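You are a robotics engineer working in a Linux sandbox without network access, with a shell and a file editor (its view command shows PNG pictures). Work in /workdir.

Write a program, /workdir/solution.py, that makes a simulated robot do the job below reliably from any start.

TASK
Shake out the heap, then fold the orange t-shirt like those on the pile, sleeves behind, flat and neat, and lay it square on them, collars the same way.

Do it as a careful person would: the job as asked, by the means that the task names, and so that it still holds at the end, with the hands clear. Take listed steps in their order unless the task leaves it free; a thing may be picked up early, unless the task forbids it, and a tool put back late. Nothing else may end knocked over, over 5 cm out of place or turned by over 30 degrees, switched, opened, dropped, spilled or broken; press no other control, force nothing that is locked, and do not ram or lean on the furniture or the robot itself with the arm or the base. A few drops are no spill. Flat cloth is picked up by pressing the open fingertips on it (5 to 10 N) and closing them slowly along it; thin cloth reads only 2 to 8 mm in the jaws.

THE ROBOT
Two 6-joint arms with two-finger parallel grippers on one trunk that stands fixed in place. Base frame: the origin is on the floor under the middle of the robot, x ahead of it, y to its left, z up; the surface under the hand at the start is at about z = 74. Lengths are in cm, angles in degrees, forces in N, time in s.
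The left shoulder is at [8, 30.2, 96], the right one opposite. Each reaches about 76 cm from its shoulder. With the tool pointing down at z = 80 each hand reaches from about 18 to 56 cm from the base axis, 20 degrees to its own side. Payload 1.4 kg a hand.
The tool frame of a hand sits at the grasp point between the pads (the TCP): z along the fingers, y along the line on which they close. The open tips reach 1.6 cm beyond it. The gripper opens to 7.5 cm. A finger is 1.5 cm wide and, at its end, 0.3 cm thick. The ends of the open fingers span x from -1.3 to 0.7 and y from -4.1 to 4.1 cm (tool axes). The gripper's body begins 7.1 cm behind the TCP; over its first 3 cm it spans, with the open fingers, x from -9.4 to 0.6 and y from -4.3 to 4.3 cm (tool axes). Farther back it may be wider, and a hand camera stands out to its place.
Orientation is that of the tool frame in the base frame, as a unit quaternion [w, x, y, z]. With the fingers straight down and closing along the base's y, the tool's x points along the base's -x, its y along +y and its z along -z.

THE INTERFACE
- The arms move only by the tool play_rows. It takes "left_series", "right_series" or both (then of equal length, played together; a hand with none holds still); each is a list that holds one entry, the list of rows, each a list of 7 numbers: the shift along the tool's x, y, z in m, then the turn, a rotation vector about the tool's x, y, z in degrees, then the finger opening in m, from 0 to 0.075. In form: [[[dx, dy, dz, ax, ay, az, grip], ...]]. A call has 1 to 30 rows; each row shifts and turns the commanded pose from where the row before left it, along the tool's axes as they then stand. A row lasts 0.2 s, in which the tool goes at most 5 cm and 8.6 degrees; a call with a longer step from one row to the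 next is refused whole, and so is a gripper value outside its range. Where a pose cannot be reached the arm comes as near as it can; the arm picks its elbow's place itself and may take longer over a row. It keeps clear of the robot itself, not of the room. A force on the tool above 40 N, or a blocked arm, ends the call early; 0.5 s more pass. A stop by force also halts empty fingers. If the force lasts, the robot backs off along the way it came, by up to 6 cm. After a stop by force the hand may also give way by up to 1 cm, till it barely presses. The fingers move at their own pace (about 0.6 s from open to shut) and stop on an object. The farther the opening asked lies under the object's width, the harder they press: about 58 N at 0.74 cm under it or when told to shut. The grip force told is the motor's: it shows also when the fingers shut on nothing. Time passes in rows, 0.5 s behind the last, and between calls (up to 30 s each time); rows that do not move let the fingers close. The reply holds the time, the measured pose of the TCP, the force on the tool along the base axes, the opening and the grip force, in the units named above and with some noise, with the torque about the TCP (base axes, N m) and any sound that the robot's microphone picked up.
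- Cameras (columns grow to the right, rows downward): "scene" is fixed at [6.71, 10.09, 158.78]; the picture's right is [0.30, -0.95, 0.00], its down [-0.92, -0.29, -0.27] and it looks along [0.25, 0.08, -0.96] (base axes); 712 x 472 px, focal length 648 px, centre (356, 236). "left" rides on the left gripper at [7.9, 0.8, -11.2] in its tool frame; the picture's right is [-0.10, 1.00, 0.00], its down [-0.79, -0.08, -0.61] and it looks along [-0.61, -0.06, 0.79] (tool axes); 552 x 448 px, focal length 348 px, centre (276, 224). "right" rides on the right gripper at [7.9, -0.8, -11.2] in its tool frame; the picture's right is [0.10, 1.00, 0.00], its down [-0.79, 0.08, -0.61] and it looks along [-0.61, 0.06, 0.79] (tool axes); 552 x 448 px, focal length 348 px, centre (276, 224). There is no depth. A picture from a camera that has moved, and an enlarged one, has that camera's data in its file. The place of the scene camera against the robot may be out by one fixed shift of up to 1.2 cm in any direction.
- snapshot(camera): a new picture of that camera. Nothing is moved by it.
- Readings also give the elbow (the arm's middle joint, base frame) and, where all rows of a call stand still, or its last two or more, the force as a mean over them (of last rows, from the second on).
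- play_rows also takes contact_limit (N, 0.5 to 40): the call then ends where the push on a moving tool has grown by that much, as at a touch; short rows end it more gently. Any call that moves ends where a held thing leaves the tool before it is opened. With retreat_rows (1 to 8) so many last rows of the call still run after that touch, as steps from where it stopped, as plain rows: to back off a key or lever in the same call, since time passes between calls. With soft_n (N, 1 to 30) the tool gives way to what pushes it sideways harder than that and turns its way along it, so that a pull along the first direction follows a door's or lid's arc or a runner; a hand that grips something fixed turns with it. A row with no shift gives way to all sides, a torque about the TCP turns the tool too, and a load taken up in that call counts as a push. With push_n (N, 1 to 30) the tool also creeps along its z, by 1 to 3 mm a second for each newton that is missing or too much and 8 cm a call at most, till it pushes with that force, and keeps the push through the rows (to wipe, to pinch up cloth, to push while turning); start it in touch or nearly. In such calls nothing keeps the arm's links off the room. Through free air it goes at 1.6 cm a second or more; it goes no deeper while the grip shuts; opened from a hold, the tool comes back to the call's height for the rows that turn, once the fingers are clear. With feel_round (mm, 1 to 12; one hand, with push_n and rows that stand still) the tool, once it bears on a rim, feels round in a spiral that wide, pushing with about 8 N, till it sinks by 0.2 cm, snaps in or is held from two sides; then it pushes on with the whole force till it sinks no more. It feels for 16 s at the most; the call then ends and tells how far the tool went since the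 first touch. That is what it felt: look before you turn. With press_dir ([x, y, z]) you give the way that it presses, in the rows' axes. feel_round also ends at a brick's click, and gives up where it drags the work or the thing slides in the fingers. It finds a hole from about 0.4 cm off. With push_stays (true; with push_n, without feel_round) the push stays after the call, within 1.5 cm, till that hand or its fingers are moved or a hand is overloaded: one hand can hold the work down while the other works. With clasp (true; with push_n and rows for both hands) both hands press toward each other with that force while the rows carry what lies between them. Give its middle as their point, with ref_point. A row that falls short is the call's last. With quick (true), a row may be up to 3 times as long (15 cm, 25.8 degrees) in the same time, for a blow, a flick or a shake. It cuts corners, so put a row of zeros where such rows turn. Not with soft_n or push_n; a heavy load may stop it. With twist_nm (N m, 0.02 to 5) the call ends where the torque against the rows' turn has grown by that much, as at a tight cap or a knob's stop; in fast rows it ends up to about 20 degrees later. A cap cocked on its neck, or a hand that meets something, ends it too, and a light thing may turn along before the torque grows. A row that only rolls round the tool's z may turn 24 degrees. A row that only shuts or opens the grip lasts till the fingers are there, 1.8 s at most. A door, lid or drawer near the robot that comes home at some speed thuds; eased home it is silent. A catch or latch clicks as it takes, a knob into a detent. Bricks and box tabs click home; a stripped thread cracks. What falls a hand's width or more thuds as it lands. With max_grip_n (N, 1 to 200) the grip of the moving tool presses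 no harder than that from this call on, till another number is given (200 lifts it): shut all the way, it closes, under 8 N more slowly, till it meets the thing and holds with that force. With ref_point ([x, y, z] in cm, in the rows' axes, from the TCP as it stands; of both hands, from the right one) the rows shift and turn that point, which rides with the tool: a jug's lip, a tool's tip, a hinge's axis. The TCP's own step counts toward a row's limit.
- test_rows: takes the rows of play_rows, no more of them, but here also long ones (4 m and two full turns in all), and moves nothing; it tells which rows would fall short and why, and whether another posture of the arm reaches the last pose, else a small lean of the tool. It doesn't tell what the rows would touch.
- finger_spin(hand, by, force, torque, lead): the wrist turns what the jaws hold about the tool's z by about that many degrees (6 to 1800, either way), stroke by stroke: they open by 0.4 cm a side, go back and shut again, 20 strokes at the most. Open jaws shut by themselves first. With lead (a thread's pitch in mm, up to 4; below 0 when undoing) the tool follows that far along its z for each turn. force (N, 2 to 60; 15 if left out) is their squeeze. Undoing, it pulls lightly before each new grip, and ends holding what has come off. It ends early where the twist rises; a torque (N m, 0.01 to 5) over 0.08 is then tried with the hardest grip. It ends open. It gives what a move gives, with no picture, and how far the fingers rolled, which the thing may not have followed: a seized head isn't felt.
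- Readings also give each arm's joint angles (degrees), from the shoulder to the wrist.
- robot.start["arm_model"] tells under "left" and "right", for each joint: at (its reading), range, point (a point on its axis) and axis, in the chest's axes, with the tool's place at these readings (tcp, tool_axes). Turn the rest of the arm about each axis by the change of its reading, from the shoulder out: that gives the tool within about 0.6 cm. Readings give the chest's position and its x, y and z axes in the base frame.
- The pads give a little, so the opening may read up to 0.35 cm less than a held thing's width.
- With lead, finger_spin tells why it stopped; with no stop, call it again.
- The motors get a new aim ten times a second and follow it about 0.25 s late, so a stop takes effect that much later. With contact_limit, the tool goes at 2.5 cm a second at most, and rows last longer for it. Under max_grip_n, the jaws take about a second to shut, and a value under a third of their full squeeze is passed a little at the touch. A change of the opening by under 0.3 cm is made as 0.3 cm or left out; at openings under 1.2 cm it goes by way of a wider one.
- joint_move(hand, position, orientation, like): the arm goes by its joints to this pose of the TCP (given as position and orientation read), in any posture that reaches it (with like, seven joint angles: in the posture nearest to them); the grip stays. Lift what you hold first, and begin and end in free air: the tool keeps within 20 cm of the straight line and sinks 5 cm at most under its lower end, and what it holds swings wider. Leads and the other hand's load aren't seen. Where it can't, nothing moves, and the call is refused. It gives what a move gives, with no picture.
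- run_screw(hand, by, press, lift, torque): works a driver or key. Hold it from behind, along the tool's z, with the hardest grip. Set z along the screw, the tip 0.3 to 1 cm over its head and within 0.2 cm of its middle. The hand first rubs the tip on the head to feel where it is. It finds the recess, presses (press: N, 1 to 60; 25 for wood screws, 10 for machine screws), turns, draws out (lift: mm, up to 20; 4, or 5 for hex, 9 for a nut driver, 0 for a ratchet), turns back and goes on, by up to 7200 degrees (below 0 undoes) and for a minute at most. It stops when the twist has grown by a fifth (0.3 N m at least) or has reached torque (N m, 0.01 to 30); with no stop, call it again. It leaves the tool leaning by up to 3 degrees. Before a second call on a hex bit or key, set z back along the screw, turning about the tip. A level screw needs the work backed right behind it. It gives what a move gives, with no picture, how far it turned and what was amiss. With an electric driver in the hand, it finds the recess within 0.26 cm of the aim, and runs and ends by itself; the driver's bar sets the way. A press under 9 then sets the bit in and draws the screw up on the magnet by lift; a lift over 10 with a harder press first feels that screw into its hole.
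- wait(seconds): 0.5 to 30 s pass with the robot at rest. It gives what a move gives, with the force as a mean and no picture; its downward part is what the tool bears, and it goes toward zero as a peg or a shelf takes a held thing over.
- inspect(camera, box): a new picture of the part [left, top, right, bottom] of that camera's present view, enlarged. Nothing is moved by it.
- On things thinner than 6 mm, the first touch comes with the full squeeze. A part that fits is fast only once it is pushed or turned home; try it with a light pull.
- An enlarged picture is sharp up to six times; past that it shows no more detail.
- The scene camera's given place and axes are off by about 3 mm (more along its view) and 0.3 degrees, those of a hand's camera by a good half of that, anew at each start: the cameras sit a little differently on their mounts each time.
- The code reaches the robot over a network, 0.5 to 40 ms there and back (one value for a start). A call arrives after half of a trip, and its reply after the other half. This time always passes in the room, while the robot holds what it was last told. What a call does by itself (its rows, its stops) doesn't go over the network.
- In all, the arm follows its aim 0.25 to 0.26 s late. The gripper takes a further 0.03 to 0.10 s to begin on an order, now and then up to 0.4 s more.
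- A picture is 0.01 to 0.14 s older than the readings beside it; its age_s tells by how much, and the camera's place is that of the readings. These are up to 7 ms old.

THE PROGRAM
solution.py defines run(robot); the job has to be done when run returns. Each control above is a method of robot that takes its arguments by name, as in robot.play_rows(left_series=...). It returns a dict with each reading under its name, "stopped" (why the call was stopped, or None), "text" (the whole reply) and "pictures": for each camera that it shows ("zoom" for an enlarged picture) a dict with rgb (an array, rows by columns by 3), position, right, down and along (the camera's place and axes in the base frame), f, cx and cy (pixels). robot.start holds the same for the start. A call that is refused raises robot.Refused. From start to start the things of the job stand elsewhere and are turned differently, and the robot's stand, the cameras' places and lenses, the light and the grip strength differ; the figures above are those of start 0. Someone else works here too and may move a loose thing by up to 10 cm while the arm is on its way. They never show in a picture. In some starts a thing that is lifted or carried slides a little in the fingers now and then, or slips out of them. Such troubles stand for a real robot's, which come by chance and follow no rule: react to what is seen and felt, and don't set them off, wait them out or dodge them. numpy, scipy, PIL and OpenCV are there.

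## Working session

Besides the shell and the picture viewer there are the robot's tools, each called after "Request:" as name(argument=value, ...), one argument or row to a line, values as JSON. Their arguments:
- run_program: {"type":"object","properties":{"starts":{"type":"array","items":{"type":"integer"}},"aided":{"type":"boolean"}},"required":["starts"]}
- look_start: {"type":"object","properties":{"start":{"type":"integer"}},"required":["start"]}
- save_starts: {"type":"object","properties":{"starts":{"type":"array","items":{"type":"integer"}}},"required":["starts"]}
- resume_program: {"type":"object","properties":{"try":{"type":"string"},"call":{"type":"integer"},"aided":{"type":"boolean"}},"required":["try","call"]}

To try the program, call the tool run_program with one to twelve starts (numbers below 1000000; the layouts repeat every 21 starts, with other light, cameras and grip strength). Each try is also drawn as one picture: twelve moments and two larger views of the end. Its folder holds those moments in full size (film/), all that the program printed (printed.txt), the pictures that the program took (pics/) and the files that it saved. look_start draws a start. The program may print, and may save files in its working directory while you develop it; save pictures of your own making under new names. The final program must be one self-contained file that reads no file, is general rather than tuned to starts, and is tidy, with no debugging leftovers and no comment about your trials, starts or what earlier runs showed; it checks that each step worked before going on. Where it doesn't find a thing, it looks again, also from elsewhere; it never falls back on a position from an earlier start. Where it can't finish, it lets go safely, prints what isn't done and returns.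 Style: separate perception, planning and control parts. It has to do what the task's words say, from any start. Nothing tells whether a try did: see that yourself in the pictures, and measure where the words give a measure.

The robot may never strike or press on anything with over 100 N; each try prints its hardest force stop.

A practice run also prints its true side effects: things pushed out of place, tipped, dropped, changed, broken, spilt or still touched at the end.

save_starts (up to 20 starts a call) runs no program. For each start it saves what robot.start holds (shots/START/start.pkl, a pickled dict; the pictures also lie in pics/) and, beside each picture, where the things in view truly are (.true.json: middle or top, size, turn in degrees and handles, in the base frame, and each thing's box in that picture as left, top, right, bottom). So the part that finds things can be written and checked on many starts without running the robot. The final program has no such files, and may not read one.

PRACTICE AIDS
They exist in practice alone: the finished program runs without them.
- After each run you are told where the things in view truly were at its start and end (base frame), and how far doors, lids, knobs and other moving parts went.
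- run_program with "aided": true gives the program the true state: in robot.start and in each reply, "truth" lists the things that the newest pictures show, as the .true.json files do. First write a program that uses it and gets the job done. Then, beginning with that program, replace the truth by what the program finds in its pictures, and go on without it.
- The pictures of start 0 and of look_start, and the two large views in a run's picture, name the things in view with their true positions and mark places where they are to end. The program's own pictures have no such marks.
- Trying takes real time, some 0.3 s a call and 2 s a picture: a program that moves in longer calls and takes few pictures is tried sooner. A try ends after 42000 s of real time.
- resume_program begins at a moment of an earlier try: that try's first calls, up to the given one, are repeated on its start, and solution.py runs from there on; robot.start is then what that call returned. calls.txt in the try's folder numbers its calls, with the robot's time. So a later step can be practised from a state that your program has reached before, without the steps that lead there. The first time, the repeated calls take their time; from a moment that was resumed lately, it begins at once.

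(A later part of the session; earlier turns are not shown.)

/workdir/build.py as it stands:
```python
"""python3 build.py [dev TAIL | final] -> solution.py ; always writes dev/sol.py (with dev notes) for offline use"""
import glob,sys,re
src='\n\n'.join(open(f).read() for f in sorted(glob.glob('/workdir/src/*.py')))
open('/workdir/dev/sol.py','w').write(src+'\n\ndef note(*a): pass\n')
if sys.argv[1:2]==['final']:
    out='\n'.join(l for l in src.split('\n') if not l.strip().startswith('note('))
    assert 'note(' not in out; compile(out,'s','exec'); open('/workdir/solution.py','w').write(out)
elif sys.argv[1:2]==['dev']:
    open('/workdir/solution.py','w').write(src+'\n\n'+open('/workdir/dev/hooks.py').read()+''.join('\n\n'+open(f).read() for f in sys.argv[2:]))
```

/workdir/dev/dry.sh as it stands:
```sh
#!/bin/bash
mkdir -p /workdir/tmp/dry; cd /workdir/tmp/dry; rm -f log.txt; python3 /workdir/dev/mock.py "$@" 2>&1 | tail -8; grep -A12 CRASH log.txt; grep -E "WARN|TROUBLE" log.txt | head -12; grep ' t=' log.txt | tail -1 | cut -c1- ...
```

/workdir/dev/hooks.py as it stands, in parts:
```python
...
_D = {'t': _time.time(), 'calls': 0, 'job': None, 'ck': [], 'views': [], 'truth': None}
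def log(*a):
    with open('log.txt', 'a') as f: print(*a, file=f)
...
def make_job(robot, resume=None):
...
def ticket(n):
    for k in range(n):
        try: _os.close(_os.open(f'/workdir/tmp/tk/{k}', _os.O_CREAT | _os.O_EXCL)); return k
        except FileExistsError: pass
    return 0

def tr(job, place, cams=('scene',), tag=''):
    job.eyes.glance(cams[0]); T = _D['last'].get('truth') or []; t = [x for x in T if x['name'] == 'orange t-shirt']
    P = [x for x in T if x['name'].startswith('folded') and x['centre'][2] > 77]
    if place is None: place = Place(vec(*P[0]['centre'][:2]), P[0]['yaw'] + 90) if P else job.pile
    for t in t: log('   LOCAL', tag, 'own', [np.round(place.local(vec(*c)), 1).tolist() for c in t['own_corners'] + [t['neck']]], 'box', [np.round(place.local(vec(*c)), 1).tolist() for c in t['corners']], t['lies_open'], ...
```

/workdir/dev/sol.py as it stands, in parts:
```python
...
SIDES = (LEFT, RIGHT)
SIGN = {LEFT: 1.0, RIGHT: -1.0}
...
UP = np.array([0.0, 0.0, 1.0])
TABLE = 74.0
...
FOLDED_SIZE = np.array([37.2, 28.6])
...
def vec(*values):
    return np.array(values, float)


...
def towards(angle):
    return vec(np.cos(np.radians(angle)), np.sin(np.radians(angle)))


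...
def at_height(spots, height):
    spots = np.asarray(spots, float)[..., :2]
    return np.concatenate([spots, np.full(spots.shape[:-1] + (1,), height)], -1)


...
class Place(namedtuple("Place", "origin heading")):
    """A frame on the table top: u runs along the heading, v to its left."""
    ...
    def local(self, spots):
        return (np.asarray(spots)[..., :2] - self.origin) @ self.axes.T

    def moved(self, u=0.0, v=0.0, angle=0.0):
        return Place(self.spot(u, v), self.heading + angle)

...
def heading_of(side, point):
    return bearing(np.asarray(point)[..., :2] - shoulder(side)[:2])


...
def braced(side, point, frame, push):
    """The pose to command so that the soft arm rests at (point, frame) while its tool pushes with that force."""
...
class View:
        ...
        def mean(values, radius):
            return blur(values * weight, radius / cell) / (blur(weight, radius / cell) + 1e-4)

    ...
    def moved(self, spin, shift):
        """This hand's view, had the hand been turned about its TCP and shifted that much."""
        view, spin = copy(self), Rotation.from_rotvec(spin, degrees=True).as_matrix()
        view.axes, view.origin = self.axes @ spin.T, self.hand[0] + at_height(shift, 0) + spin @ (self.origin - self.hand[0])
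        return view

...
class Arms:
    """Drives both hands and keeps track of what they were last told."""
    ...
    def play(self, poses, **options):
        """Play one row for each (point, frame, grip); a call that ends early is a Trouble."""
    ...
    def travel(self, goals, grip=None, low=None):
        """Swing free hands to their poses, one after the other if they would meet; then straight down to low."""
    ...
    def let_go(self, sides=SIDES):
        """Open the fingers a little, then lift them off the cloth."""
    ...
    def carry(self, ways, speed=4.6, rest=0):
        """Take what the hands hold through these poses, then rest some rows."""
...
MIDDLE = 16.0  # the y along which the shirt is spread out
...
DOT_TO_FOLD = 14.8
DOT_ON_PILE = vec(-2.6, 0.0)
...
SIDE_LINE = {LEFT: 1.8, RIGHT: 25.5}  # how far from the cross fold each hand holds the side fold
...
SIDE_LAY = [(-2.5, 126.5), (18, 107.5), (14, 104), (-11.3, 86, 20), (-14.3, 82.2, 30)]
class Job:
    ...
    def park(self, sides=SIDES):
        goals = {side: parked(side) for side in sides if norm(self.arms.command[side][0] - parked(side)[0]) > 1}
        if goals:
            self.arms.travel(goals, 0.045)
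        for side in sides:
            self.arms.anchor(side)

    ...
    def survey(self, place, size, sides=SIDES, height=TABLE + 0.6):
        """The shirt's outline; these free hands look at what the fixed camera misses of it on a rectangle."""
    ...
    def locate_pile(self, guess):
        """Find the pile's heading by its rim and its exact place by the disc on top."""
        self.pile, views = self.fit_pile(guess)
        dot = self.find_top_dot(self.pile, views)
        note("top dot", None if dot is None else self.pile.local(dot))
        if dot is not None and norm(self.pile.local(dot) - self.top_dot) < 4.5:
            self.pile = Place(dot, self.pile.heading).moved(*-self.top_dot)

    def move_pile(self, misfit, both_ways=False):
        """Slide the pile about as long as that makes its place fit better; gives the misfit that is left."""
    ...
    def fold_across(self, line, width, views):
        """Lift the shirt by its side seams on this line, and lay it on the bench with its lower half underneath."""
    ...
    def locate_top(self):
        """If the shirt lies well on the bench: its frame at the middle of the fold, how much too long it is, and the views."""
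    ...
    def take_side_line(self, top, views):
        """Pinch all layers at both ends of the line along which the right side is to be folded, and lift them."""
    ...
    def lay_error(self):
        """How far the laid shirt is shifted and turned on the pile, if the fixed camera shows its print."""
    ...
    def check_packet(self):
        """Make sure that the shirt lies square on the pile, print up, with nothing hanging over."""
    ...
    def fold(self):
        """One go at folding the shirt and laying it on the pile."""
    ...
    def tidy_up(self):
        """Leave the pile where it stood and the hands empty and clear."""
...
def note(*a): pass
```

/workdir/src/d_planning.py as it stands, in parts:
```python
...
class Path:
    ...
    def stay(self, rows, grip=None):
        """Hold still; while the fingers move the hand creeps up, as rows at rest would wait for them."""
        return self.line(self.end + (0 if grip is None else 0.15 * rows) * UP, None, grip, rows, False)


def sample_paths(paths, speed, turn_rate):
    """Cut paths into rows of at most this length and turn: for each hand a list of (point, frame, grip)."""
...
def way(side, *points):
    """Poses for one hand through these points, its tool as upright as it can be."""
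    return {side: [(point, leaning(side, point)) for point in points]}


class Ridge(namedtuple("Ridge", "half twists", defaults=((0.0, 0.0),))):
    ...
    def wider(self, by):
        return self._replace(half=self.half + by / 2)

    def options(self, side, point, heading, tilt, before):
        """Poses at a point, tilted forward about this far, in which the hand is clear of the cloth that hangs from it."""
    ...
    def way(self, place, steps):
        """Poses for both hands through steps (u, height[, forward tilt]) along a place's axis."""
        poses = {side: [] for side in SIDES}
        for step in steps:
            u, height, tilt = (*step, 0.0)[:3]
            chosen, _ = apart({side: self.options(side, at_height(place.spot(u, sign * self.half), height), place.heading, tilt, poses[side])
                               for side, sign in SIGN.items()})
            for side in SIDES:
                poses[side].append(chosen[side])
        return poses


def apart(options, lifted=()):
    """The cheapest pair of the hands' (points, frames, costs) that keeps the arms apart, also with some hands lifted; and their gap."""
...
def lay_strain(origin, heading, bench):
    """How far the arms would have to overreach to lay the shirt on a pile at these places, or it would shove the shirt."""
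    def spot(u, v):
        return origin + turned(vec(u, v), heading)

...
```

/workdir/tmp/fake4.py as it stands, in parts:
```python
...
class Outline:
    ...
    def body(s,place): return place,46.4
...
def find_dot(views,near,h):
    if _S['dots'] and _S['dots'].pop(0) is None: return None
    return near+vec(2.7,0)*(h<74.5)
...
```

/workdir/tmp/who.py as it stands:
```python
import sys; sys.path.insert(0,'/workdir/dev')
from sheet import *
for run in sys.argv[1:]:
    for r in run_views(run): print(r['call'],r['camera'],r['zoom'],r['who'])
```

View /workdir/tmp/m.png

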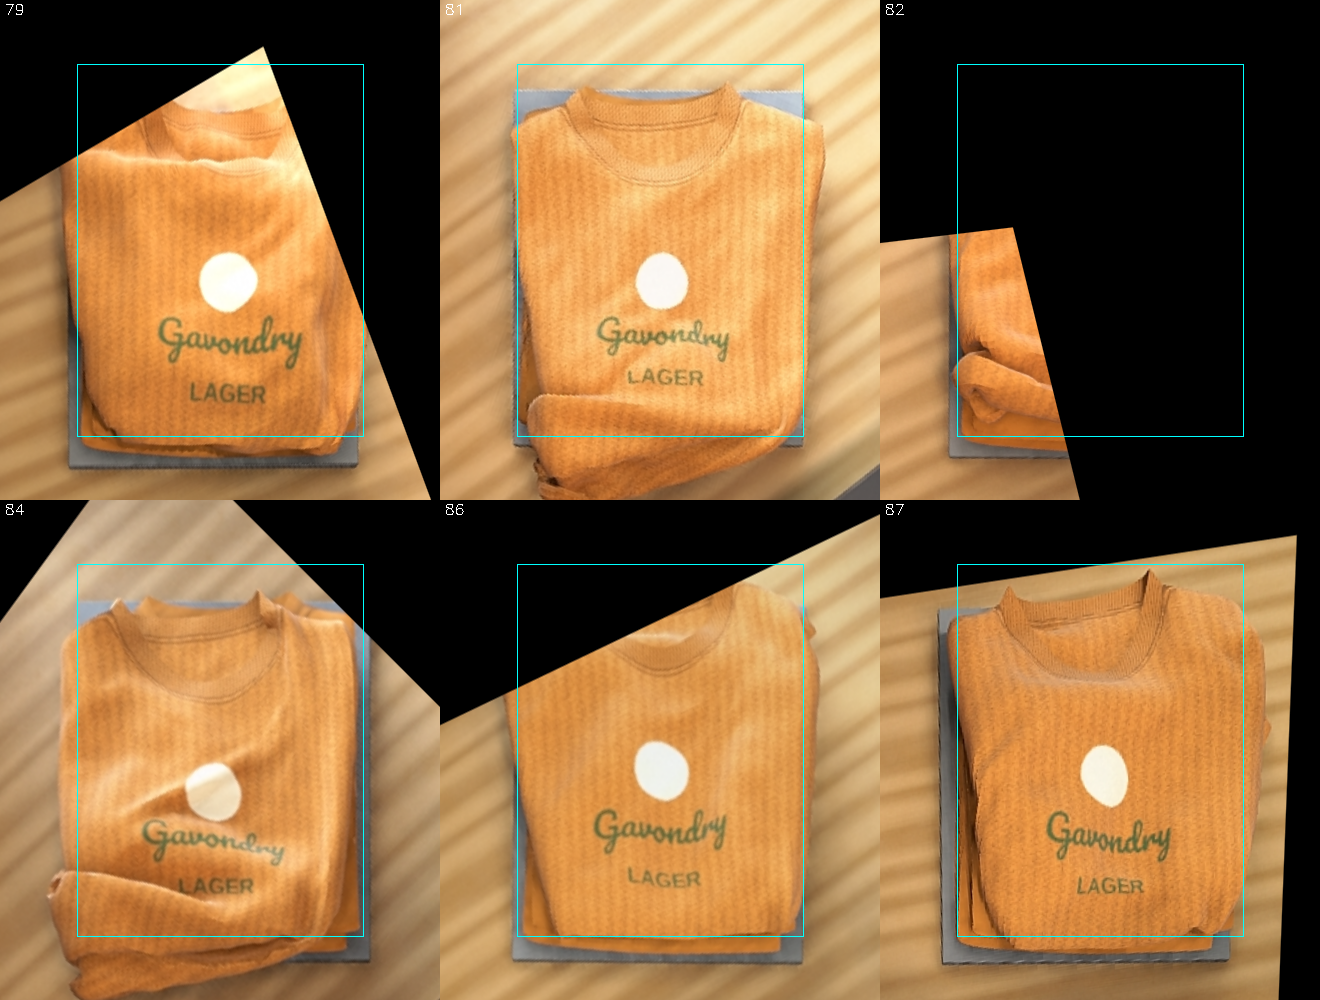

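```bash
cd /workdir; for s in 79 81 82 84 86 87; do echo "== $s"; grep -E "side line|half |take_side_line|lay_on_pile|hover|LOCAL laid" runs/042_start$s/log.txt | sed -n '/half/,$p' | cut -c1-230; python3 tmp/who.py 042_start$s | grep -E "spread|locate_top"; done
```

```text
== 79
   half (35.9,33.9,-38.4) 35.18 -24.22 24.37 -39.41 14.47 -0.19
   half (35.9,33.8,-37.6) 35.25 -24.08 24.27 -38.63 14.46 -0.18
#222 [travel<hover<pinch] 9s t=366.2 | l [28.1 22.2 77.8] e[-0.2  0.5  0.2] 1d F[1 0 2] g4.45 | r [47.9  5.4 78. ] e[-0.6  0.1  0.8] 2d F[1 1 1] g4.54
   hover l [28.5 21.6] c51 yaw -56 lean 8 shift [-0.4  0.1]
   hover r [49.4  4.9] c51 yaw -26 lean 38 shift [ 1.4 -0.1]
#225 [press_and_close<pinch<take_side_line] 185s t=373.9 | l [29.  22.8 76.1] e[ 2.9 -0.   1.2] 6d F[-1  1 18] g0.26 | r [46.9  4.9 76. ] e[2.4 1.3 4.7] 7d F[-4 -6 10] g0.67
#226 [carry<take_side_line<lay_on_pile] 71s t=378.3 | l [ 31.1  25.8 122.5] e[-0.5 -0.2 -1. ] 2d F[ 0  2 -3] g0.26 | r [ 51.4   9.4 119.2] e[ 0.1  0.3 -3.7] 6d F[-1 -2 -4] g0.42
#227 [carry<lay_on_pile<fold] 60s t=382.4 | l [ 42.7  -4.7 126. ] e[ 0.5  0.2 -0.9] 2d F[ 4 -1  3] g0.26 | r [ 64.7 -17.8 125. ] e[-0.3  0.  -1.4] 3d F[-9  0 -5] g0.42
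#228 [carry<lay_on_pile<fold] 25s t=384.4 | l [ 37.6 -12.6 125.3] e[ 0.8 -0.4 -1.6] 2d F[ 2 -1  0] g0.26 | r [ 62.6 -26.2 126. ] e[-0.2  0.5 -0.5] 2d F[-8  2 -6] g0.42
#229 [carry<lay_on_pile<fold] 82s t=391.0 | l [ 34.  -21.   86.5] e[ 0.7 -0.4  0.7] 2d F[-3  9 -1] g0.26 | r [ 59.7 -33.7  85.9] e[-0.3  0.6  0.3] 2d F[-12   6   0] g0.38
#230 [carry<lay_on_pile<fold] 15s t=392.1 | l [ 33.2 -23.1  83.1] e[1.1 0.2 1.2] 2d F[-1  4  2] g0.26 | r [ 58.5 -35.7  82.5] e[-0.4  1.2  0.6] 2d F[-10   5   0] g0.38
   LOCAL laid own [[10.2, -2.7], [10.6, -8.3], [7.6, -1.3], [8.0, 4.7], [17.1, 0.6]] box [[14.6, -13.7], [15.0, 14.8], [-15.3, 10.2], [-16.3, -12.6]] 0.29 83.7
#234 [carry<lay_on_pile<fold] 40s t=395.3 | l [ 40.1  -8.2 119.4] e[ 0.7  0.  -1.8] 3d F[ 2 -2  1] g0.26 | r [ 64.4 -21.2 118. ] e[ 0.2  0.4 -2.9] 5d F[ 1  1 -2] g0.38
#235 [carry<lay_on_pile<fold] 15s t=397.2 | l [ 36.6 -11.4 125. ] e[ 1.3 -0.3 -1.9] 3d F[ 0  1 -4] g0.26 | r [ 61.5 -25.1 124.5] e[ 0.4  0.7 -2.1] 4d F[3 0 0] g0.38
#236 [carry<lay_on_pile<fold] 63s t=403.9 | l [ 31.2 -22.4  82.7] e[ 0.5 -0.2  0.7] 1d F[-4  9  0] g0.26 | r [ 56.1 -35.5  82.8] e[-1.   0.3  0.9] 3d F[-1  1  1] g0.38
   LOCAL laid own [[4.9, -5.5], [8.3, -9.3], [5.9, -2.0], [5.8, 3.9], [14.3, -0.1]] box [[12.7, -14.5], [11.9, 15.7], [-18.0, 11.1], [-19.5, -11.8]] 0.29 84.0
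#240 [let_go<lay_on_pile<fold] 18s t=405.4 | l [ 31.1 -22.3  87.5] e[ 0.5 -0.1 -1.9] 1d F[ 1  0 -3] g3.04 | r [ 57.7 -35.7  88.2] e[ 0.5  0.1 -1.1] 1d F[ 0  1 -1] g2.98
63 scene False look<survey<spread
69 left False pinch<take_hem<spread
70 right False pinch<take_hem<spread
92 scene False look<survey<spread
98 left False pinch<take_hem<spread
99 right False pinch<take_hem<spread
111 scene False look<survey<spread
117 left False pinch<take_hem<spread
118 right False pinch<take_hem<spread
165 scene False look<survey<spread
180 scene False look<survey<locate_top
219 scene False look<survey<locate_top
== 81
   half (34.4,35.0,-38.6) 36.35 -23.65 26.51 -39.14 16.18 -0.74
   half (34.4,35.0,-38.8) 36.35 -23.63 26.34 -39.28 16.19 -0.74
#212 [travel<hover<pinch] 7s t=313.2 | l [25.9 22.3 77.9] e[-0.5  0.   0.3] 2d F[0 0 1] g4.51 | r [44.9  6.8 78.2] e[-0.4  0.2  0.7] 1d F[-2  0  2] g4.48
   hover l [26.4 22.3] c51 yaw -46 lean 0 shift [-1.   0.8]
   hover r [45.1  7. ] c51 yaw -62 lean 15 shift [-0.1  1.5]
#215 [press_and_close<pinch<take_side_line] 176s t=321.0 | l [26.6 21.9 75.9] e[ 0.7 -0.2  0.9] 1d F[ 0  1 12] g0.41 | r [44.1  5.  75.7] e[0.9 2.3 4. ] 5d F[-1  2 10] g0.63
#216 [carry<take_side_line<lay_on_pile] 76s t=325.2 | l [ 29.   26.6 122.4] e[-0.2 -0.3 -1. ] 3d F[ 1  1 -5] g0.37 | r [ 47.8  11.3 120.3] e[ 0.   0.6 -2.7] 4d F[-1  1 -2] g0.33
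#217 [carry<lay_on_pile<fold] 58s t=329.3 | l [ 37.6  -4.2 125.3] e[ 0.9  0.2 -1.6] 3d F[ 5 -1  4] g0.33 | r [ 54.7 -21.1 127. ] e[-0.1  0.5 -0.1] 1d F[-7  2 -8] g0.33
#218 [carry<lay_on_pile<fold] 26s t=331.2 | l [ 31.4 -11.1 125.5] e[ 1.6 -0.6 -1.5] 2d F[ 2 -1 -5] g0.33 | r [ 50.2 -27.9 126.8] e[-0.3  1.6 -0.4] 4d F[3 1 5] g0.33
#219 [carry<lay_on_pile<fold] 90s t=337.7 | l [ 23.7 -20.9  83. ] e[ 0.9 -0.5  0.9] 2d F[-1  9  0] g0.33 | r [ 42.8 -37.7  82.4] e[-1.5  0.7  0.4] 5d F[0 1 1] g0.33
   LOCAL laid own [[-12.6, -4.3], [-14.7, 5.5], [4.7, -1.2], [1.3, 3.5], [14.7, 0.1]] box [[13.2, -17.5], [11.8, 13.2], [-25.0, 10.5], [-19.7, -14.1]] 0.32 84.4
#223 [carry<lay_on_pile<fold] 48s t=341.0 | l [ 34.2  -7.4 119.2] e[ 0.9 -0.1 -2.1] 4d F[ 1 -2 -2] g0.33 | r [ 52.7 -23.5 119.2] e[-0.4  1.2 -2.2] 5d F[-1  2 -1] g0.33
#224 [carry<lay_on_pile<fold] 22s t=343.0 | l [ 33.7 -11.2 125. ] e[ 1.6 -0.6 -1.9] 3d F[ 8 -7  6] g0.33 | r [ 51.4 -29.2 125.8] e[-0.6  1.3 -1.3] 4d F[-2  3 -3] g0.3
#225 [carry<lay_on_pile<fold] 71s t=349.7 | l [ 25.9 -20.4  85.7] e[ 0.4 -1.1  1.7] 4d F[0 0 2] g0.33 | r [ 45.1 -37.1  84.3] e[-1.4  0.9  0.4] 4d F[-2  2  1] g0.3
#226 [carry<lay_on_pile<fold] 10s t=350.4 | l [ 24.8 -21.3  83.2] e[ 0.5 -0.8  1.1] 2d F[ 0  7 -2] g0.3 | r [ 44.  -38.3  82.3] e[-1.4  0.9  0.3] 5d F[-2  1  2] g0.3
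   LOCAL laid own [[-13.0, -4.9], [-15.3, 3.6], [6.6, 0.2], [2.0, 3.3], [16.2, 0.3]] box [[14.6, -16.7], [13.1, 14.8], [-24.4, 11.2], [-18.4, -13.3]] 0.33 85.8
#230 [let_go<lay_on_pile<fold] 20s t=352.0 | l [ 25.1 -21.4  89. ] e[ 0.7 -0.9 -0.3] 2d F[0 1 0] g3.0 | r [ 46.1 -39.2  88.8] e[ 0.6  0.  -0.5] 1d F[0 0 0] g3.0
159 scene False look<survey<spread
160 scene True look<survey<spread
171 scene False look<survey<locate_top
172 scene True look<survey<locate_top
210 scene False look<survey<locate_top
211 scene True look<survey<locate_top
== 82
   half (35.3,34.3,-37.6) 35.74 -24.45 23.42 -36.63 15.35 -0.2
   half (35.3,34.3,-37.7) 35.66 -24.45 23.43 -36.66 15.35 -0.2
#125 [travel<hover<pinch] 8s t=190.3 | l [27.4 22.  78.1] e[-0.4  0.5  0.5] 2d F[1 0 2] g4.51 | r [48.3  6.  78.6] e[-0.2  0.2  1.4] 1d F[-1  0  1] g4.49
   hover l [27.9 21.4] c53 yaw -46 lean 8 shift [-0.6  1.1]
   hover r [49.4  5.4] c53 yaw -26 lean 38 shift [-0.1  0.1]
#128 [press_and_close<pinch<take_side_line] 278s t=198.1 | l [28.  21.1 76.1] e[ 1.6 -0.1  1.1] 3d F[-1  1 14] g0.64 | r [48.7  5.7 76.2] e[3.1 2.4 4.9] 9d F[ 1  3 12] g0.64
#129 [carry<take_side_line<lay_on_pile] 128s t=202.1 | l [ 30.5  25.7 122. ] e[-0.2 -0.4 -1.5] 3d F[ 2  2 -2] g0.35 | r [ 51.6  10.  119.9] e[ 0.1  0.6 -2.9] 5d F[ 1  1 -1] g0.6
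#130 [carry<lay_on_pile<fold] 93s t=205.6 | l [ 38.9  -4.4 125.9] e[ 0.8  0.3 -1. ] 3d F[ 5 -3  6] g0.35 | r [ 60.4 -19.1 126.8] e[-0.2  0.2  0.2] 1d F[-8  1 -7] g0.6
#131 [carry<lay_on_pile<fold] 49s t=207.6 | l [ 33.7 -11.8 126. ] e[ 1.4  0.1 -1. ] 2d F[ 2  0 -4] g0.35 | r [ 56.9 -26.5 127.4] e[-1.   1.6  0.7] 4d F[-5  3 -4] g0.6
#132 [carry<lay_on_pile<fold] 197s t=214.0 | l [ 29.1 -22.8  83.4] e[ 1.9 -0.2  1.4] 3d F[ 2 -2  2] g0.35 | r [ 53.  -36.8  82.2] e[-0.6  1.2  0.2] 3d F[-9  5  0] g0.35
   LOCAL laid own [[11.9, 5.8], [11.0, -7.7], [1.6, 1.9], [0.8, -0.1], [15.4, 0.2]] box [[15.0, -11.8], [13.1, 14.8], [-16.4, 12.1], [-16.6, -13.7]] 0.29 84.8
#135 [let_go<lay_on_pile<fold] 54s t=215.5 | l [ 28.4 -23.8  89.6] e[ 1.2 -1.2  0.3] 3d F[ 0  2 -1] g3.04 | r [ 54.2 -37.7  88.4] e[ 0.6  0.4 -0.9] 1d F[ 1  0 -2] g2.94
67 scene False look<survey<spread
83 scene False look<survey<locate_top
124 scene False look<survey<locate_top
== 84
   half (35.2,34.4,-38.8) 36.16 -22.78 25.12 -38.33 14.6 -0.32
   half (35.2,34.4,-38.7) 36.2 -22.64 25.26 -37.73 14.61 -0.47
#164 [travel<hover<pinch] 3s t=275.0 | l [27.6 21.4 78. ] e[ 0.2 -0.   0.4] 1d F[0 0 2] g4.51 | r [47.2  5.1 78.5] e[-0.9 -0.   1.1] 1d F[-1 -1  1] g4.48
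   hover l [27.5 21.4] c52 yaw -47 lean 0 shift [-0.8 -0.1]
   hover r [48.7  5. ] c52 yaw -16 lean 22 shift [-0.2  1. ]
#167 [press_and_close<pinch<take_side_line] 85s t=279.3 | l [27.9 21.7 75.8] e[ 1.1 -0.3  0.9] 1d F[ 0 -1 10] g0.45 | r [47.5  4.  76. ] e[2.  1.9 4.3] 7d F[ 1  1 10] g0.24
#168 [carry<take_side_line<lay_on_pile] 84s t=283.5 | l [ 30.2  26.6 122.5] e[ 0.1  0.1 -0.9] 3d F[ 0 -2 -4] g0.45 | r [ 51.    9.6 120.8] e[-0.1  0.8 -2. ] 3d F[5 4 4] g0.21
#169 [carry<lay_on_pile<fold] 59s t=286.7 | l [ 44.4 -13.4 124.9] e[ 0.8  0.2 -1.3] 2d F[-2  9 -5] g0.45 | r [ 62.6 -32.8 127.2] e[-0.1  0.2  0.5] 0d F[-8  2 -6] g0.21
#170 [carry<lay_on_pile<fold] 35s t=288.7 | l [ 37.2 -19.  125.5] e[ 1.2 -0.3 -0.6] 4d F[ 1 10 -5] g0.45 | r [ 57.7 -39.2 125.8] e[ 0.1  1.5 -1. ] 4d F[-2  2 -3] g0.21
#171 [carry<lay_on_pile<fold] 132s t=295.4 | l [ 30.7 -26.8  83.6] e[ 1.7 -0.7  1.6] 5d F[-4  9  1] g0.38 | r [ 49.4 -47.7  82.5] e[-1.2  1.1  0.5] 5d F[2 1 1] g0.21
   LOCAL laid own [[-10.3, -6.6], [-11.9, 6.1], [4.6, 3.2], [-1.7, 1.0], [14.4, 1.0]] box [[13.5, -14.5], [10.7, 13.5], [-23.8, 12.3], [-18.9, -12.5]] 0.31 84.7
#175 [carry<lay_on_pile<fold] 99s t=299.7 | l [ 41.1 -16.9 117.3] e[ 1.1 -1.2 -3.1] 3d F[  4 -10   2] g0.38 | r [ 61.1 -36.  118.6] e[ 0.5  0.5 -2.4] 5d F[ 0  1 -3] g0.21
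#176 [carry<lay_on_pile<fold] 28s t=301.5 | l [ 38.2 -18.4 125.6] e[ 1.  -0.  -0.4] 2d F[ 0 11 -4] g0.38 | r [ 58.8 -39.3 125.9] e[ 0.1  1.1 -0.8] 4d F[ 5 -2  4] g0.17
#177 [carry<lay_on_pile<fold] 135s t=308.2 | l [ 31.7 -25.8  83.4] e[1.7 0.  1.6] 4d F[ 4 -4  2] g0.35 | r [ 50.5 -47.2  82.2] e[-1.2  1.5  0.2] 5d F[-10   8  -1] g0.17
   LOCAL laid own [[-13.3, -3.2], [-11.8, 8.2], [4.7, 4.8], [-2.2, 1.9], [14.0, 3.4]] box [[12.6, -13.1], [10.5, 15.7], [-24.0, 14.6], [-18.8, -10.6]] 0.31 84.9
#180 [let_go<lay_on_pile<fold] 28s t=309.7 | l [ 30.7 -25.   87.6] e[ 1.   0.2 -1.5] 1d F[ 1  1 -2] g3.04 | r [ 52.2 -48.8  88.5] e[ 0.5 -0.2 -0.8] 1d F[ 1  0 -2] g2.97
64 scene False look<survey<spread
68 left False pinch<take_hem<spread
69 right False pinch<take_hem<spread
129 scene False look<survey<spread
144 scene False look<survey<locate_top
163 scene False look<survey<locate_top
== 86
   half (35.4,34.2,-37.9) 36.9 -24.04 23.38 -39.91 15.89 -0.21
   half (35.4,34.2,-37.9) 36.91 -24.04 23.33 -39.94 15.89 -0.21
#189 [travel<hover<pinch] 5s t=306.4 | l [27.4 22.5 77.9] e[-0.4  0.1  0.3] 2d F[0 0 1] g4.49 | r [47.3  5.7 78.5] e[-0.5  0.4  1.1] 2d F[-1  0  0] g4.52
   hover l [27.8 22.4] c50 yaw -34 lean 0 shift [-0.6  0.5]
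   hover r [48.4  5.2] c50 yaw -15 lean 23 shift [-0.4  0.6]
#192 [press_and_close<pinch<take_side_line] 187s t=314.2 | l [28.  22.6 75.8] e[ 1.7 -0.1  0.8] 3d F[ 0 -1 13] g0.35 | r [47.4  5.4 76. ] e[2.  2.7 4.4] 8d F[-2  0 10] g0.7
#193 [carry<take_side_line<lay_on_pile] 72s t=318.0 | l [ 30.6  26.5 122.3] e[-0.3 -0.4 -1.1] 3d F[ 1  2 -2] g0.32 | r [ 50.8   9.7 119.3] e[ 0.1  0.7 -3.5] 5d F[ 0  1 -2] g0.67
#194 [carry<lay_on_pile<fold] 44s t=320.8 | l [ 42.5  -9.6 124.8] e[ 0.7  0.1 -1.7] 2d F[-3  8 -6] g0.32 | r [ 63.1 -26.  126.2] e[ 0.1 -0.2 -0.4] 1d F[-8  1 -8] g0.64
#195 [carry<lay_on_pile<fold] 111s t=327.4 | l [ 37.8 -13.7 126.7] e[ 1.1  0.1 -0.2] 4d F[ 2 -2  2] g0.29 | r [ 59.7 -31.8 125.6] e[ 0.2  1.4 -1.1] 4d F[5 0 5] g0.67
#196 [carry<lay_on_pile<fold] 19s t=329.0 | l [ 37.2 -14.3 126.5] e[ 1.  -0.  -0.5] 3d F[-3  2 -6] g0.29 | r [ 59.2 -32.6 125.7] e[ 0.1  1.5 -1. ] 5d F[5 0 4] g0.67
#197 [carry<lay_on_pile<fold] 124s t=335.6 | l [ 30.4 -24.2  83. ] e[1.2 0.  1.1] 2d F[-1  6  0] g0.26 | r [ 52.8 -42.2  82.3] e[-0.6  1.   0.3] 3d F[-10   6  -1] g0.64
   LOCAL laid own [[11.6, 4.5], [7.0, -10.4], [5.9, 1.5], [5.4, 9.0], [17.1, 1.7]] box [[15.5, -12.7], [13.8, 16.3], [-18.9, 10.0], [-18.6, -11.5]] 0.3 82.6
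#200 [let_go<lay_on_pile<fold] 26s t=337.1 | l [ 30.4 -25.5  91.4] e[ 1.2 -1.3  2.2] 5d F[-2  5  1] g2.96 | r [ 54.5 -43.1  90.2] e[1.2 0.1 0.9] 3d F[-5  2  0] g3.02
62 scene False look<survey<spread
66 left False pinch<take_hem<spread
67 right False pinch<take_hem<spread
89 scene False look<survey<spread
91 left False pinch<take_hem<spread
92 right False pinch<take_hem<spread
104 scene False look<survey<spread
106 left False pinch<take_hem<spread
107 right False pinch<take_hem<spread
155 scene False look<survey<spread
168 scene False look<survey<locate_top
188 scene False look<survey<locate_top
== 87
   half (34.7,34.8,-41.5) 36.78 -23.93 23.71 -39.97 15.1 1.25
   half (35.0,34.6,-39.4) 36.72 -23.29 24.07 -38.89 14.92 0.74
#143 [travel<hover<pinch] 9s t=230.5 | l [27.  23.5 77.8] e[-0.5  0.3  0.3] 2d F[0 0 2] g4.56 | r [45.2  7.5 77.9] e[-0.7 -0.4  0.5] 2d F[-4 -4  0] g4.45
   hover l [27.8 22.8] c51 yaw -63 lean 15 shift [-1.5  0.6]
   hover r [46.6  7.6] c51 yaw -22 lean 30 shift [0.1 0.4]
#146 [press_and_close<pinch<take_side_line] 111s t=233.7 | l [29.7 23.4 76.3] e[ 3.5 -0.3  1.6] 7d F[-1  0 17] g0.21 | r [45.2  6.5 75.7] e[2.2 1.2 4.2] 7d F[-2 -2 10] g0.53
#147 [carry<take_side_line<lay_on_pile] 140s t=237.7 | l [ 30.6  27.2 122.3] e[-0.3  0.  -1.2] 3d F[ 1  1 -2] g0.21 | r [ 49.2  11.5 118.2] e[ 0.6 -0.2 -4.7] 7d F[ 0  1 -3] g0.48
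#148 [carry<lay_on_pile<fold] 96s t=240.9 | l [ 34.4  -5.7 125.5] e[ 0.8  0.3 -1.6] 3d F[ 5 -3  4] g0.21 | r [ 55.8 -14.6 125.9] e[ 0.2 -0.4 -0.9] 3d F[-7  1 -8] g0.48
#149 [carry<lay_on_pile<fold] 49s t=242.8 | l [ 30.1 -13.5 126.5] e[ 0.7  0.8 -0.4] 2d F[ 0  5 -6] g0.21 | r [ 54.3 -22.8 126.4] e[-0.7  0.5 -0.3] 3d F[-8  4 -8] g0.48
#150 [carry<lay_on_pile<fold] 180s t=249.5 | l [ 29.2 -25.4  83. ] e[2.  0.1 1.1] 4d F[ 4 -5  2] g0.21 | r [ 52.7 -32.2  83.2] e[-0.3  1.8  1.3] 4d F[-9  4  1] g0.46
   LOCAL laid own [[12.7, 2.5], [11.8, -6.4], [9.5, -12.8], [6.7, 2.2], [17.9, 2.7]] box [[16.7, -12.8], [15.1, 14.0], [-16.6, 9.6], [-16.3, -11.7]] 0.29 83.8
#153 [carry<lay_on_pile<fold] 114s t=252.8 | l [ 32.3  -9.6 120. ] e[ 0.6 -0.  -1.3] 3d F[-1 -1 -1] g0.21 | r [ 55.2 -17.8 118.6] e[-0.3  0.2 -2.5] 4d F[-2  1 -4] g0.46
#154 [carry<lay_on_pile<fold] 54s t=254.7 | l [ 29.3 -14.  125.7] e[ 1.1 -0.1 -1.2] 2d F[ 3 -4  4] g0.21 | r [ 53.9 -22.8 125. ] e[ 0.1  0.1 -1.8] 4d F[-2  1 -3] g0.46
#155 [carry<lay_on_pile<fold] 199s t=261.2 | l [ 28.  -25.2  83.3] e[ 1.7 -0.   1.3] 5d F[-3  9  0] g0.21 | r [ 51.4 -32.5  83. ] e[-0.5  1.   1. ] 3d F[-9  4  1] g0.44
   LOCAL laid own [[11.6, 3.7], [10.9, -6.7], [8.1, -13.6], [6.6, 3.1], [16.7, 1.8]] box [[14.9, -13.8], [13.9, 14.4], [-19.0, 8.4], [-17.2, -12.0]] 0.29 84.5
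#158 [let_go<lay_on_pile<fold] 49s t=262.7 | l [ 27.4 -25.9  90.5] e[ 1.2 -0.7  1.2] 4d F[-1  3 -1] g3.0 | r [ 52.6 -33.6  88.7] e[ 0.8 -0.  -0.6] 1d F[-1  2 -1] g2.94
61 scene False look<survey<spread
74 scene False look<survey<locate_top
142 scene False look<survey<locate_top
```

```bash
cd /workdir; python3 - <<'E'
p='src/d_planning.py'; s=open(p).read()
old=s[s.index('        """Poses for both hands through steps (u, height'):s.index("            for side in SIDES:\n                poses[side].append(chosen[side])")]
new='''        """Poses for both hands through steps (u, height[, forward tilt[, turn]]) along a place's axis."""
        poses = {side: [] for side in SIDES}
        for step in steps:
            u, height, tilt, angle = (*step, 0.0, 0.0)[:4]
            line = place.moved(u, 0, angle)
            chosen, _ = apart({side: self.options(side, at_height(line.spot(0, sign * self.half), height), line.heading, tilt, poses[side])
                               for side, sign in SIGN.items()})
'''
s=s.replace(old,new); open(p,'w').write(s)
E
cat > dev/t_all.py <<'E'
_le = Job.lay_error
def _lay_error(self):
    e = _le(self); tr(self, self.pile, tag='laid'); return e
Job.lay_error = _lay_error
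_cp = Job.check_packet
def _check(self):
    self.park(); tr(self, None, tag='free'); _cp(self)
Job.check_packet = _check
_fa = Job.fold_across
def _fold_across(self, *a):
    _D['limit'] += 150; _fa(self, *a)
Job.fold_across = _fold_across
def go(robot):
    job = make_job(robot); _D['limit'] = 290
    try: job.fold()
    except Trouble as e: log('TROUBLE job', e)
    _D['limit'] += 100; job.tidy_up(); tr(job, None, tag='end')
E
cat > dev/t_j.py <<'E'
def _hover(self, poses):
    self.travel({side: (point + 8 * UP, frame) for side, (point, frame) in poses.items()}, V['open'] / 100,
                {side: (point + 2 * UP, frame) for side, (point, frame) in poses.items()})
def _press(self, poses):
    paths = []
    for side, (point, frame) in poses.items():
        point = point - at_height(0.4 * towards(heading_of(side, point)), 0)
        path = self.path(side).line(point + 1.8 * UP, frame, rows=1, fit=False).line(point, frame, rows=2, fit=False)
        paths.append(path.line(*braced(side, point, frame, -V['press'][SIDES.index(side)] * UP), rows=3, fit=False).stay(1))
    P = sample_paths(paths, 4.6, 8)
    for side in P:
        p, f, g = P[side][-1]
        for k, grip in enumerate(list(np.linspace(g, 0.015, V['slow'] + 1)[1:]) + [0, 0, 0]):
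            P[side].append((p + (0.16 * (k % 2 == 0) + V['rise'] * k / (V['slow'] + 2)) * UP, f, grip))
    self.play(P)
def go(robot):
    global V
    todo = eval(open('/workdir/tmp/variants.py').read()); k = ticket(100)
    V = dict(open=4.5, press=(7, 7), slow=0, rise=0.3, taut=3.5, lay=SIDE_LAY, line=dict(SIDE_LINE), src='042_start87', flung=False); V.update(todo[k]); log('VARIANT', k, todo[k])
    job = make_job(robot, V['src']); SIDE_LINE.update(V['line']); job.pile_moved = False
    if V['flung']:
        place = Place(vec(0, MIDDLE), 0.0).moved(max(24, job.edge + 1) - 1.5)
        outline = job.survey(place.moved(26), (52, 54)); body, width = outline.body(place)
        dot = find_dot(outline.views, body.spot(44), TABLE + 0.4); note('spread', body, width, body.local(dot))
        job.fold_across(body.moved(body.local(dot)[0] - DOT_TO_FOLD), width, outline.views)
    top, _, _ = job.locate_top(); tr(job, top, tag='bench'); job.locate_pile(job.pile)
    job.move_pile(lambda origin, heading: lay_strain(origin, heading, top), both_ways=True)
    top, longer, views = job.locate_top()
    Arms.hover, Arms.press_and_close = _hover, _press
    ridge = job.take_side_line(top, views); tr(job, top, tag='lifted')
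    aim = job.pile.moved(np.mean([*SIDE_LINE.values()]) - (FOLDED_SIZE[0] + longer) / 2); place = aim.moved(angle=90)
    job.arms.carry(ridge.way(place, [(6, 128)]), speed=3.5)
    job.on_pile, job.top_dot = True, DOT_ON_PILE + (longer / 2, 0)
    job.arms.carry(ridge.wider(V['taut']).way(place, [(-3, 128)]), speed=2.5, rest=3); tr(job, job.pile, tag='hang')
    job.arms.carry(ridge.wider(V['taut']).way(place, V['lay']), speed=V.get('speed', 2.5))
    note('laid', job.lay_error())
    job.arms.let_go(); job.park(); tr(job, None, tag='free')
    job.check_packet()
E
cat > tmp/variants.py <<'E'
[dict(),
 dict(open=6.5, press=(3,7), lay=[(-2.5, 126.5), (20, 107.5, 0, -12), (15, 104, 0, -8), (-11.3, 86, 20), (-14.3, 82.2, 30)]),
 dict(open=6.5, press=(3,7), slow=8),
]
E
rm -f tmp/tk/*; python3 build.py dev dev/t_all.py; time bash dev/dry.sh 87 /workdir/tmp/fake4.py; python3 build.py dev dev/t_j.py
```

```text
Traceback (most recent call last):
  File "/workdir/dev/mock.py", line 33, in <module>
    G['run'](Mock(int(sys.argv[1])))
             ~~~~^^^^^^^^^^^^^^^^^^
  File "/workdir/dev/mock.py", line 9, in __init__
    s.start=pickle.load(open(f'/workdir/shots/{i}/start.pkl','rb')); s.clock=0; s.i=i; s.pose={}; s.held={}
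                        ~~~~^^^^^^^^^^^^^^^^^^^^^^^^^^^^^^^^^^^^^^
FileNotFoundError: [Errno 2] No such file or directory: '/workdir/shots/87/start.pkl'grep: log.txt: No such file or directory
grep: log.txt: No such file or directory
grep: log.txt: No such file or directory

real	0m0.422s
user	0m0.554s
sys	0m0.073s
```

```bash
cd /workdir; ls shots | tr '\n' ' '; python3 build.py dev dev/t_all.py; time bash dev/dry.sh 3 /workdir/tmp/fake4.py; tail -5 tmp/dry/log.txt | cut -c1-200; python3 build.py dev dev/t_j.py
```

```text
0 1 10 11 12 13 14 15 16 17 18 19 2 20 21 22 23 24 25 26 27 28 29 3 30 31 32 33 34 35 36 37 38 39 4 5 6 7 8 9 CRASH Traceback (most recent call last):
  File "<string>", line 1658, in run
  File "<string>", line 1690, in go
  File "<string>", line 1550, in fold
  File "<string>", line 1434, in spread
  File "<string>", line 1408, in find_hem
  File "<string>", line 1345, in hang
  File "<string>", line 6, in _taut
IndexError: pop from empty list

#110 [carry<hang<find_hem] 0s t=186.3 | l [ 30.4  41.2 136.7
  File "<string>", line 1408, in find_hem
  File "<string>", line 1345, in hang
  File "<string>", line 6, in _taut
IndexError: pop from empty list

real	0m4.047s
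user	0m3.842s
sys	0m0.347s
```

```bash
cd /workdir; cat tmp/fake4.py; cat dev/mock.py; grep -vE "^#|hover" tmp/dry/log.txt | cut -c1-150 | head -50
```

```text
_S={'pile':Place(*true_pile(START)),'spans':[76,58,70,44,44,44,44],'dots':[None,1],'hem':[None,None,1],'err':[vec(1.5,-2,4)]}
find_pile=lambda views,guess=None:(guess or _S['pile'],1.0)
hand_error=lambda *a:(vec(0,0,0),vec(1.2,-.8))
overhang=lambda *a:0
def _taut(self,ridge,place,h):
    r=Ridge(_S['spans'].pop(0)/2); self.carry(r.way(place,[(0,h)])); return r
Arms.tauten=_taut
class Outline:
    def __init__(s,views,pile,height=0):
        a=np.radians(np.arange(0,360,10)); s.rim=s.spots=vec(42,12)+12*np.stack([np.cos(a),np.sin(a)],1); s.by_table=np.ones(36,bool)&(START%2==1); s.views=views
    def tip(s,d,near=None): return near if near is not None else vec(33,22 if len(_S['spans'])%2 else 8) if d[0]<-.9 else vec(34,0)+10*d*vec(0,1)*(d[1]>0)
    def inward(s,spot): return unit(vec(50,16)-spot) if abs(spot[1])>.1 else vec(0,1)
    def hem(s): return (vec(31,39),vec(32,-6)) if _S['hem'].pop(0) else None
    def body(s,place): return place,46.4
    def top_half(s,place): return place.moved(-2.5),36.5,-23,23
def find_dot(views,near,h):
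    if _S['dots'] and _S['dots'].pop(0) is None: return None
    return near+vec(2.7,0)*(h<74.5)
knit_heading=lambda v,near,h: near.heading+(_S['err'].pop()[2] if h>80 and _S['err'] else 0)
"dry run: python3 dev/mock.py START  (kinematics only; pictures are rendered from a toy world)"
import sys, pickle, json, runpy, os, numpy as np
sys.path.insert(0,'/workdir/dev')
from off import *
class Refused(Exception): pass
class Mock:
    Refused=Refused
    def __init__(s,i):
        s.start=pickle.load(open(f'/workdir/shots/{i}/start.pkl','rb')); s.clock=0; s.i=i; s.pose={}; s.held={}
        for a in SIDES:
            w,x,y,z=s.start[a+'_orientation']; s.pose[a]=[vec(*s.start[a+'_position']),Rotation.from_quat([x,y,z,w]).as_matrix(),.075]
    def reply(s):
        r=dict(s.start); r['pictures']={}; r['text']=''; r['clock']=round(s.clock,1); r['stopped']=None
        for a,(p,R,g) in s.pose.items():
            q=Rotation.from_matrix(R).as_quat(); r[a+'_position']=list(p); r[a+'_orientation']=[q[3],*q[:3]]; r[a+'_finger_gap']=max(g*100,0.3*s.held.get(a,0))
        return r
    def play_rows(s,left_series=None,right_series=None,quick=False,**kw):
        for a,ser in (('left',left_series),('right',right_series)):
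            if ser is None: continue
            rows=ser[0]; assert 1<=len(rows)<=30; k=3 if quick else 1
            for i,row in enumerate(rows):
                if np.linalg.norm(row[:3])>.05*k+1e-9 or np.linalg.norm(row[3:6])>8.6*k or not 0<=row[6]<=.075: raise Refused(f'{a} {i} {row}')
                p,R,g=s.pose[a]; s.held[a]=row[6]==0 and (s.held.get(a,0) or (g>0 and p[2]<82)); s.pose[a]=[p+R@vec(*row[:3])*100,R@Rotation.from_rotvec(row[3:6],degrees=True).as_matrix(),row[6]]
        s.clock+=.2*len(rows)+.5
        return s.reply()
    def joint_move(s,hand,position,orientation,like=None): return s.reply()
    def wait(s,seconds): s.clock+=seconds; return s.reply()
    def snapshot(s,camera): return {'pictures':{camera:s.start['pictures'][camera]}}
    def inspect(s,camera,box): return {'pictures':{'zoom':s.start['pictures'][camera]}}
if __name__=='__main__':
    G={}; exec(open('/workdir/solution.py').read(),G); G['START']=int(sys.argv[1]); G['true_pile']=true_pile
    if len(sys.argv)>2: exec(open(sys.argv[2]).read(),G)
    G['run'](Mock(int(sys.argv[1])))
   pile (49.6,-30.2,17.0) 1.0
   tail [34.   9.8]
   tail [34.  0.]
   landed 2.0
   landed 2.0
   landed 2.0
   spread (22.5,16.0,0.0) 46.4 None
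   tail [34.  0.]
   tail [34.   9.8]
   tail [34.  0.]
   tail [34.   9.8]
CRASH Traceback (most recent call last):
  File "<string>", line 1658, in run
  File "<string>", line 1690, in go
  File "<string>", line 1550, in fold
  File "<string>", line 1434, in spread
  File "<string>", line 1408, in find_hem
  File "<string>", line 1345, in hang
  File "<string>", line 6, in _taut
IndexError: pop from empty list
```

```bash
cd /workdir; sed -i "s/'spans':\[76,58,70,44,44,44,44\]/'spans':[76,58,70,44,72,44,72,44]/; s/'hem':\[None,None,1\]/'hem':[None,None,1,1,1]/" tmp/fake4.py; python3 build.py dev dev/t_all.py; for s in 3 18 12; do bash dev/dry.sh $s /workdir/tmp/fake4.py;  grep -E "push|packet" tmp/dry/log.txt | grep -v "^#" | cut -c1-120; done; python3 build.py dev dev/t_j.py
```

```text
WARN clearance travel<hover<pinch 1.6
WARN clearance press_and_close<pinch<take_side_line 1.8
WARN clearance carry<take_side_line<lay_on_pile 1.6
WARN clearance let_go<lay_on_pile<fold 1.6
#164 [travel<park<tidy_up] 0s t=264.6 | r [ 18.2 -53.  100. 
   push [-15.  -15.5   0.    1.   21. ] (49.0,-16.9,-11.9) 3.03
   push cost 5.72
   packet [0.6 0. ] 0 [0. 0.] 0.0
   push [-15.   15.5   0.   -1.   21. ] (49.6,-30.2,17.0) 0.0
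   push cost 6.71
WARN clearance travel<hover<pinch -1.3
WARN clearance travel<hover<pinch 1.6
WARN clearance press_and_close<pinch<take_side_line 1.8
WARN clearance carry<take_side_line<lay_on_pile 1.6
#254 [travel<park<tidy_up] 0s t=341.7 | r [ 18.2 -53.  100. 
   push [ 7.5 15.5  0.  -1.   7. ] (40.6,-42.6,6.4) 327.3
   push cost 5.26
   push [-11.2 -15.5   0.    1.   29. ] (44.9,-21.4,-29.1) 0.31
   push cost 6.05
   packet [0.6 0. ] 0 [0. 0.] 0.0
   push [-11.2  15.5   0.   -1.   29. ] (40.6,-42.6,6.4) 23.15
   push cost 7.87
   push [  7.5 -15.5   0.    1.    7. ] (39.6,-36.6,13.0) 0.0
   push cost 8.6
WARN reach carry<take_tail<find_hem right [ 42.   19.7 146. ] 6 -6.6
   TROUBLE hem the shirt's lower edge did not come within reach
   TROUBLE hem the shirt's lower edge did not come within reach
   TROUBLE hem the shirt's lower edge did not come within reach
WARN reach carry<take_tail<find_hem right [ 41.6  19.4 146. ] 6 -5.4
   TROUBLE hem the shirt's lower edge did not come within reach
WARN reach carry<take_tail<find_hem right [ 41.6  19.4 146. ] 6 -5.4
   TROUBLE hem the shirt's lower edge did not come within reach
WARN reach carry<take_tail<find_hem right [ 41.6  19.4 146. ] 6 -5.4
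TROUBLE job the hem was not found
#164 [travel<park<put_down] 0s t=298.0 | l [ 18.2  53.  100.
```

Request:
resume_program(
  try="042_start87",
  call=73,
  aided=true,
)

```text
start 87: the program ran to its end; ended at 233 s after 72 calls; force stops 0; side effects: shirt board was pushed out of place; promo pile was pushed out of place; picture: runs/043_start87/film.png
truly, at the start (base frame, cm): orange t-shirt middle [31.4, 23.5, 78.1], its own corners (two of the hem, then the upper outer ends) [[21.9, 22.2, 74.9], [32.3, 25.7, 74.1], [22.8, 12.8, 74.8], [23.9, 29.9, 74.1]], the middle of its top edge [42.0, 20.0, 74.4], 12% lying open
truly, at the end (base frame, cm): orange t-shirt middle [48.4, 24.4, 74.8], its own corners (two of the hem, then the upper outer ends) [[71.2, 32.2, 74.2], [42.4, 2.5, 74.2], [41.6, 3.6, 77.0], [71.5, 43.4, 74.1]], the middle of its top edge [62.3, 11.7, 74.2], 48% lying open; folded orange t-shirt middle [51.9, -38.9, 77.8], turned -67.0 degrees
truly, parts that move: left curtain slides from 0 (shut) to 806 (open) mm: 644.6 at the start, 644.6 to 644.6 on the way, 644.6 at the end
```

```bash
cd /workdir; grep -vE "step|push_pile|see " runs/043_start87/log.txt | cut -c1-230
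```

```text
VARIANT 0 {}
restore 134.4 134.4 0.04582575694955936
   top (35.8,36.4,-42.2) 0.21 -24.77 23.02 [31.8 32.6 33.4 34.2 35.  36.2 36.6 35.6 35.2 35.3 35.2 35.5 36.1 36.2 34.4 33.9 33.2 32.4 31.6]
   dot 1.1 [46.8 25.5 74.8]
   knit -39.66 8.2
   half (35.8,36.4,-42.2) 36.6 -24.12 23.68 -39.66 15.2 -0.65
   LOCAL bench own [[29.7, 21.0], [26.8, -20.1], [25.2, -20.0], [23.0, 29.5], [36.1, -0.2]] box [[24.6, -27.2], [24.1, 30.9], [2.0, 23.3], [0.9, -22.8]] 0.5 77.1
#4 [travel<look_at<fit_pile] 1316s t=137.2 | r [ 44.7 -44.6 109. ] e[-0.7  0.1  0. ] 3d F[-6  3 -4] g0.0
   pile (48.7,-29.9,14.0) 0.71
   dot 1.09 [ 46.6 -30.1  78.9]
   top dot [-2.1  0.3]
   push [-15.  -15.5   0.    1.   19. ] (48.9,-17.5,-12.1) 5.21
   push cost 5.6
   sag 0.35
#16 [travel<park<fit_pile] 1s t=154.0 | r [ 19.1 -53.3 100.5] e[ 0.9 -0.4  0.5] 5d F[-2  3 -1] g4.51
#18 [travel<look_at<fit_pile] 2s t=156.8 | r [ 47.  -25.2 108.9] e[-0.8  0.3 -0.1] 3d F[-6  0 -4] g0.0
   pile (50.1,-18.4,-10.8) 0.73
   dot 1.12 [ 47.  -17.9  78.9]
   top dot [-2.9  0.1]
   push [-3.8 15.5  0.  -1.  25. ] (48.0,-42.2,2.1) 327.32
   push cost 7.19
   sag -0.14
#32 [travel<park<fit_pile] 2s t=174.5 | r [ 17.8 -53.6  99.4] e[-0.4 -0.6 -0.6] 2d F[-1  0 -3] g4.54
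#34 [travel<look_at<fit_pile] 2s t=175.9 | r [ 42.4 -36.1 107.9] e[-0.1  0.  -1.1] 6d F[-1  1 -2] g0.0
   pile (51.0,-32.3,13.7) 0.34
#36 [travel<look_at<fit_pile] 2s t=177.6 | r [ 46.1 -19.   96.7] e[-0.5  0.  -0.3] 1d F[-6 -1 -4] g0.0
   lettering 1.6 0.57
   pile (47.6,25.6,50.0) 0.67
   dot 1.07 [44.9 24.6 78.9]
   top dot [-2.4  1.8]
   push [-15.   15.5   0.   -1.    9. ] (51.1,23.6,62.3) 359.35
   push cost 46.07
   sag -0.04
#46 [travel<park<fit_pile] 2s t=194.4 | r [ 18.1 -54.   99.9] e[-0.1 -1.  -0.1] 2d F[ 0 -2  1] g4.45
#48 [travel<look_at<fit_pile] 4s t=197.8 | r [ 41.4  -0.1 108.8] e[-0.6 -0.4 -0.2] 1d F[-5 -5 -4] g0.0
   pile (46.1,21.1,52.5) 0.79
   dot 1.06 [45.  24.5 78.9]
   top dot [2.1 3.3]
   push [-15.  -15.5   0.    1.    3.5] (44.4,22.5,47.7) 372.48
   push cost 6.33
   sag 0.08
#56 [travel<park<fit_pile] 2s t=211.1 | r [ 18.7 -53.7 100.2] e[ 0.5 -0.8  0.3] 3d F[ 1 -4  1] g4.51
#58 [travel<look_at<fit_pile] 3s t=214.1 | r [ 39.5   2.  108.8] e[-1.1  0.2 -0.2] 2d F[-6 -4 -4] g0.0
   pile (46.1,22.2,54.9) 0.74
   dot 1.06 [44.6 24.5 78.9]
   top dot [1.4 2.5]
   push [-15.  -15.5   0.    1.    3.5] (44.3,23.5,50.1) 400.85
   push cost 6.33
   sag 0.26
#66 [travel<park<fit_pile] 2s t=226.9 | r [ 18.6 -53.   99.7] e[ 0.4 -0.  -0.3] 3d F[ 0 -3  2] g4.54
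#68 [travel<look_at<fit_pile] 3s t=230.0 | r [ 39.3   2.2 109. ] e[-1.   0.1  0. ] 2d F[-5 -5 -5] g0.0
   pile (47.1,22.3,57.4) 0.75
   dot 1.07 [44.7 24.6 78.9]
   top dot [0.9 3.2]
#70 [travel<park<survey] 3s t=233.2 | r [ 18.5 -53.6  99.9] e[ 0.3 -0.7 -0.1] 2d F[ 2 -3  2] g4.45
TROUBLE the shirt does not lie where it was put
```

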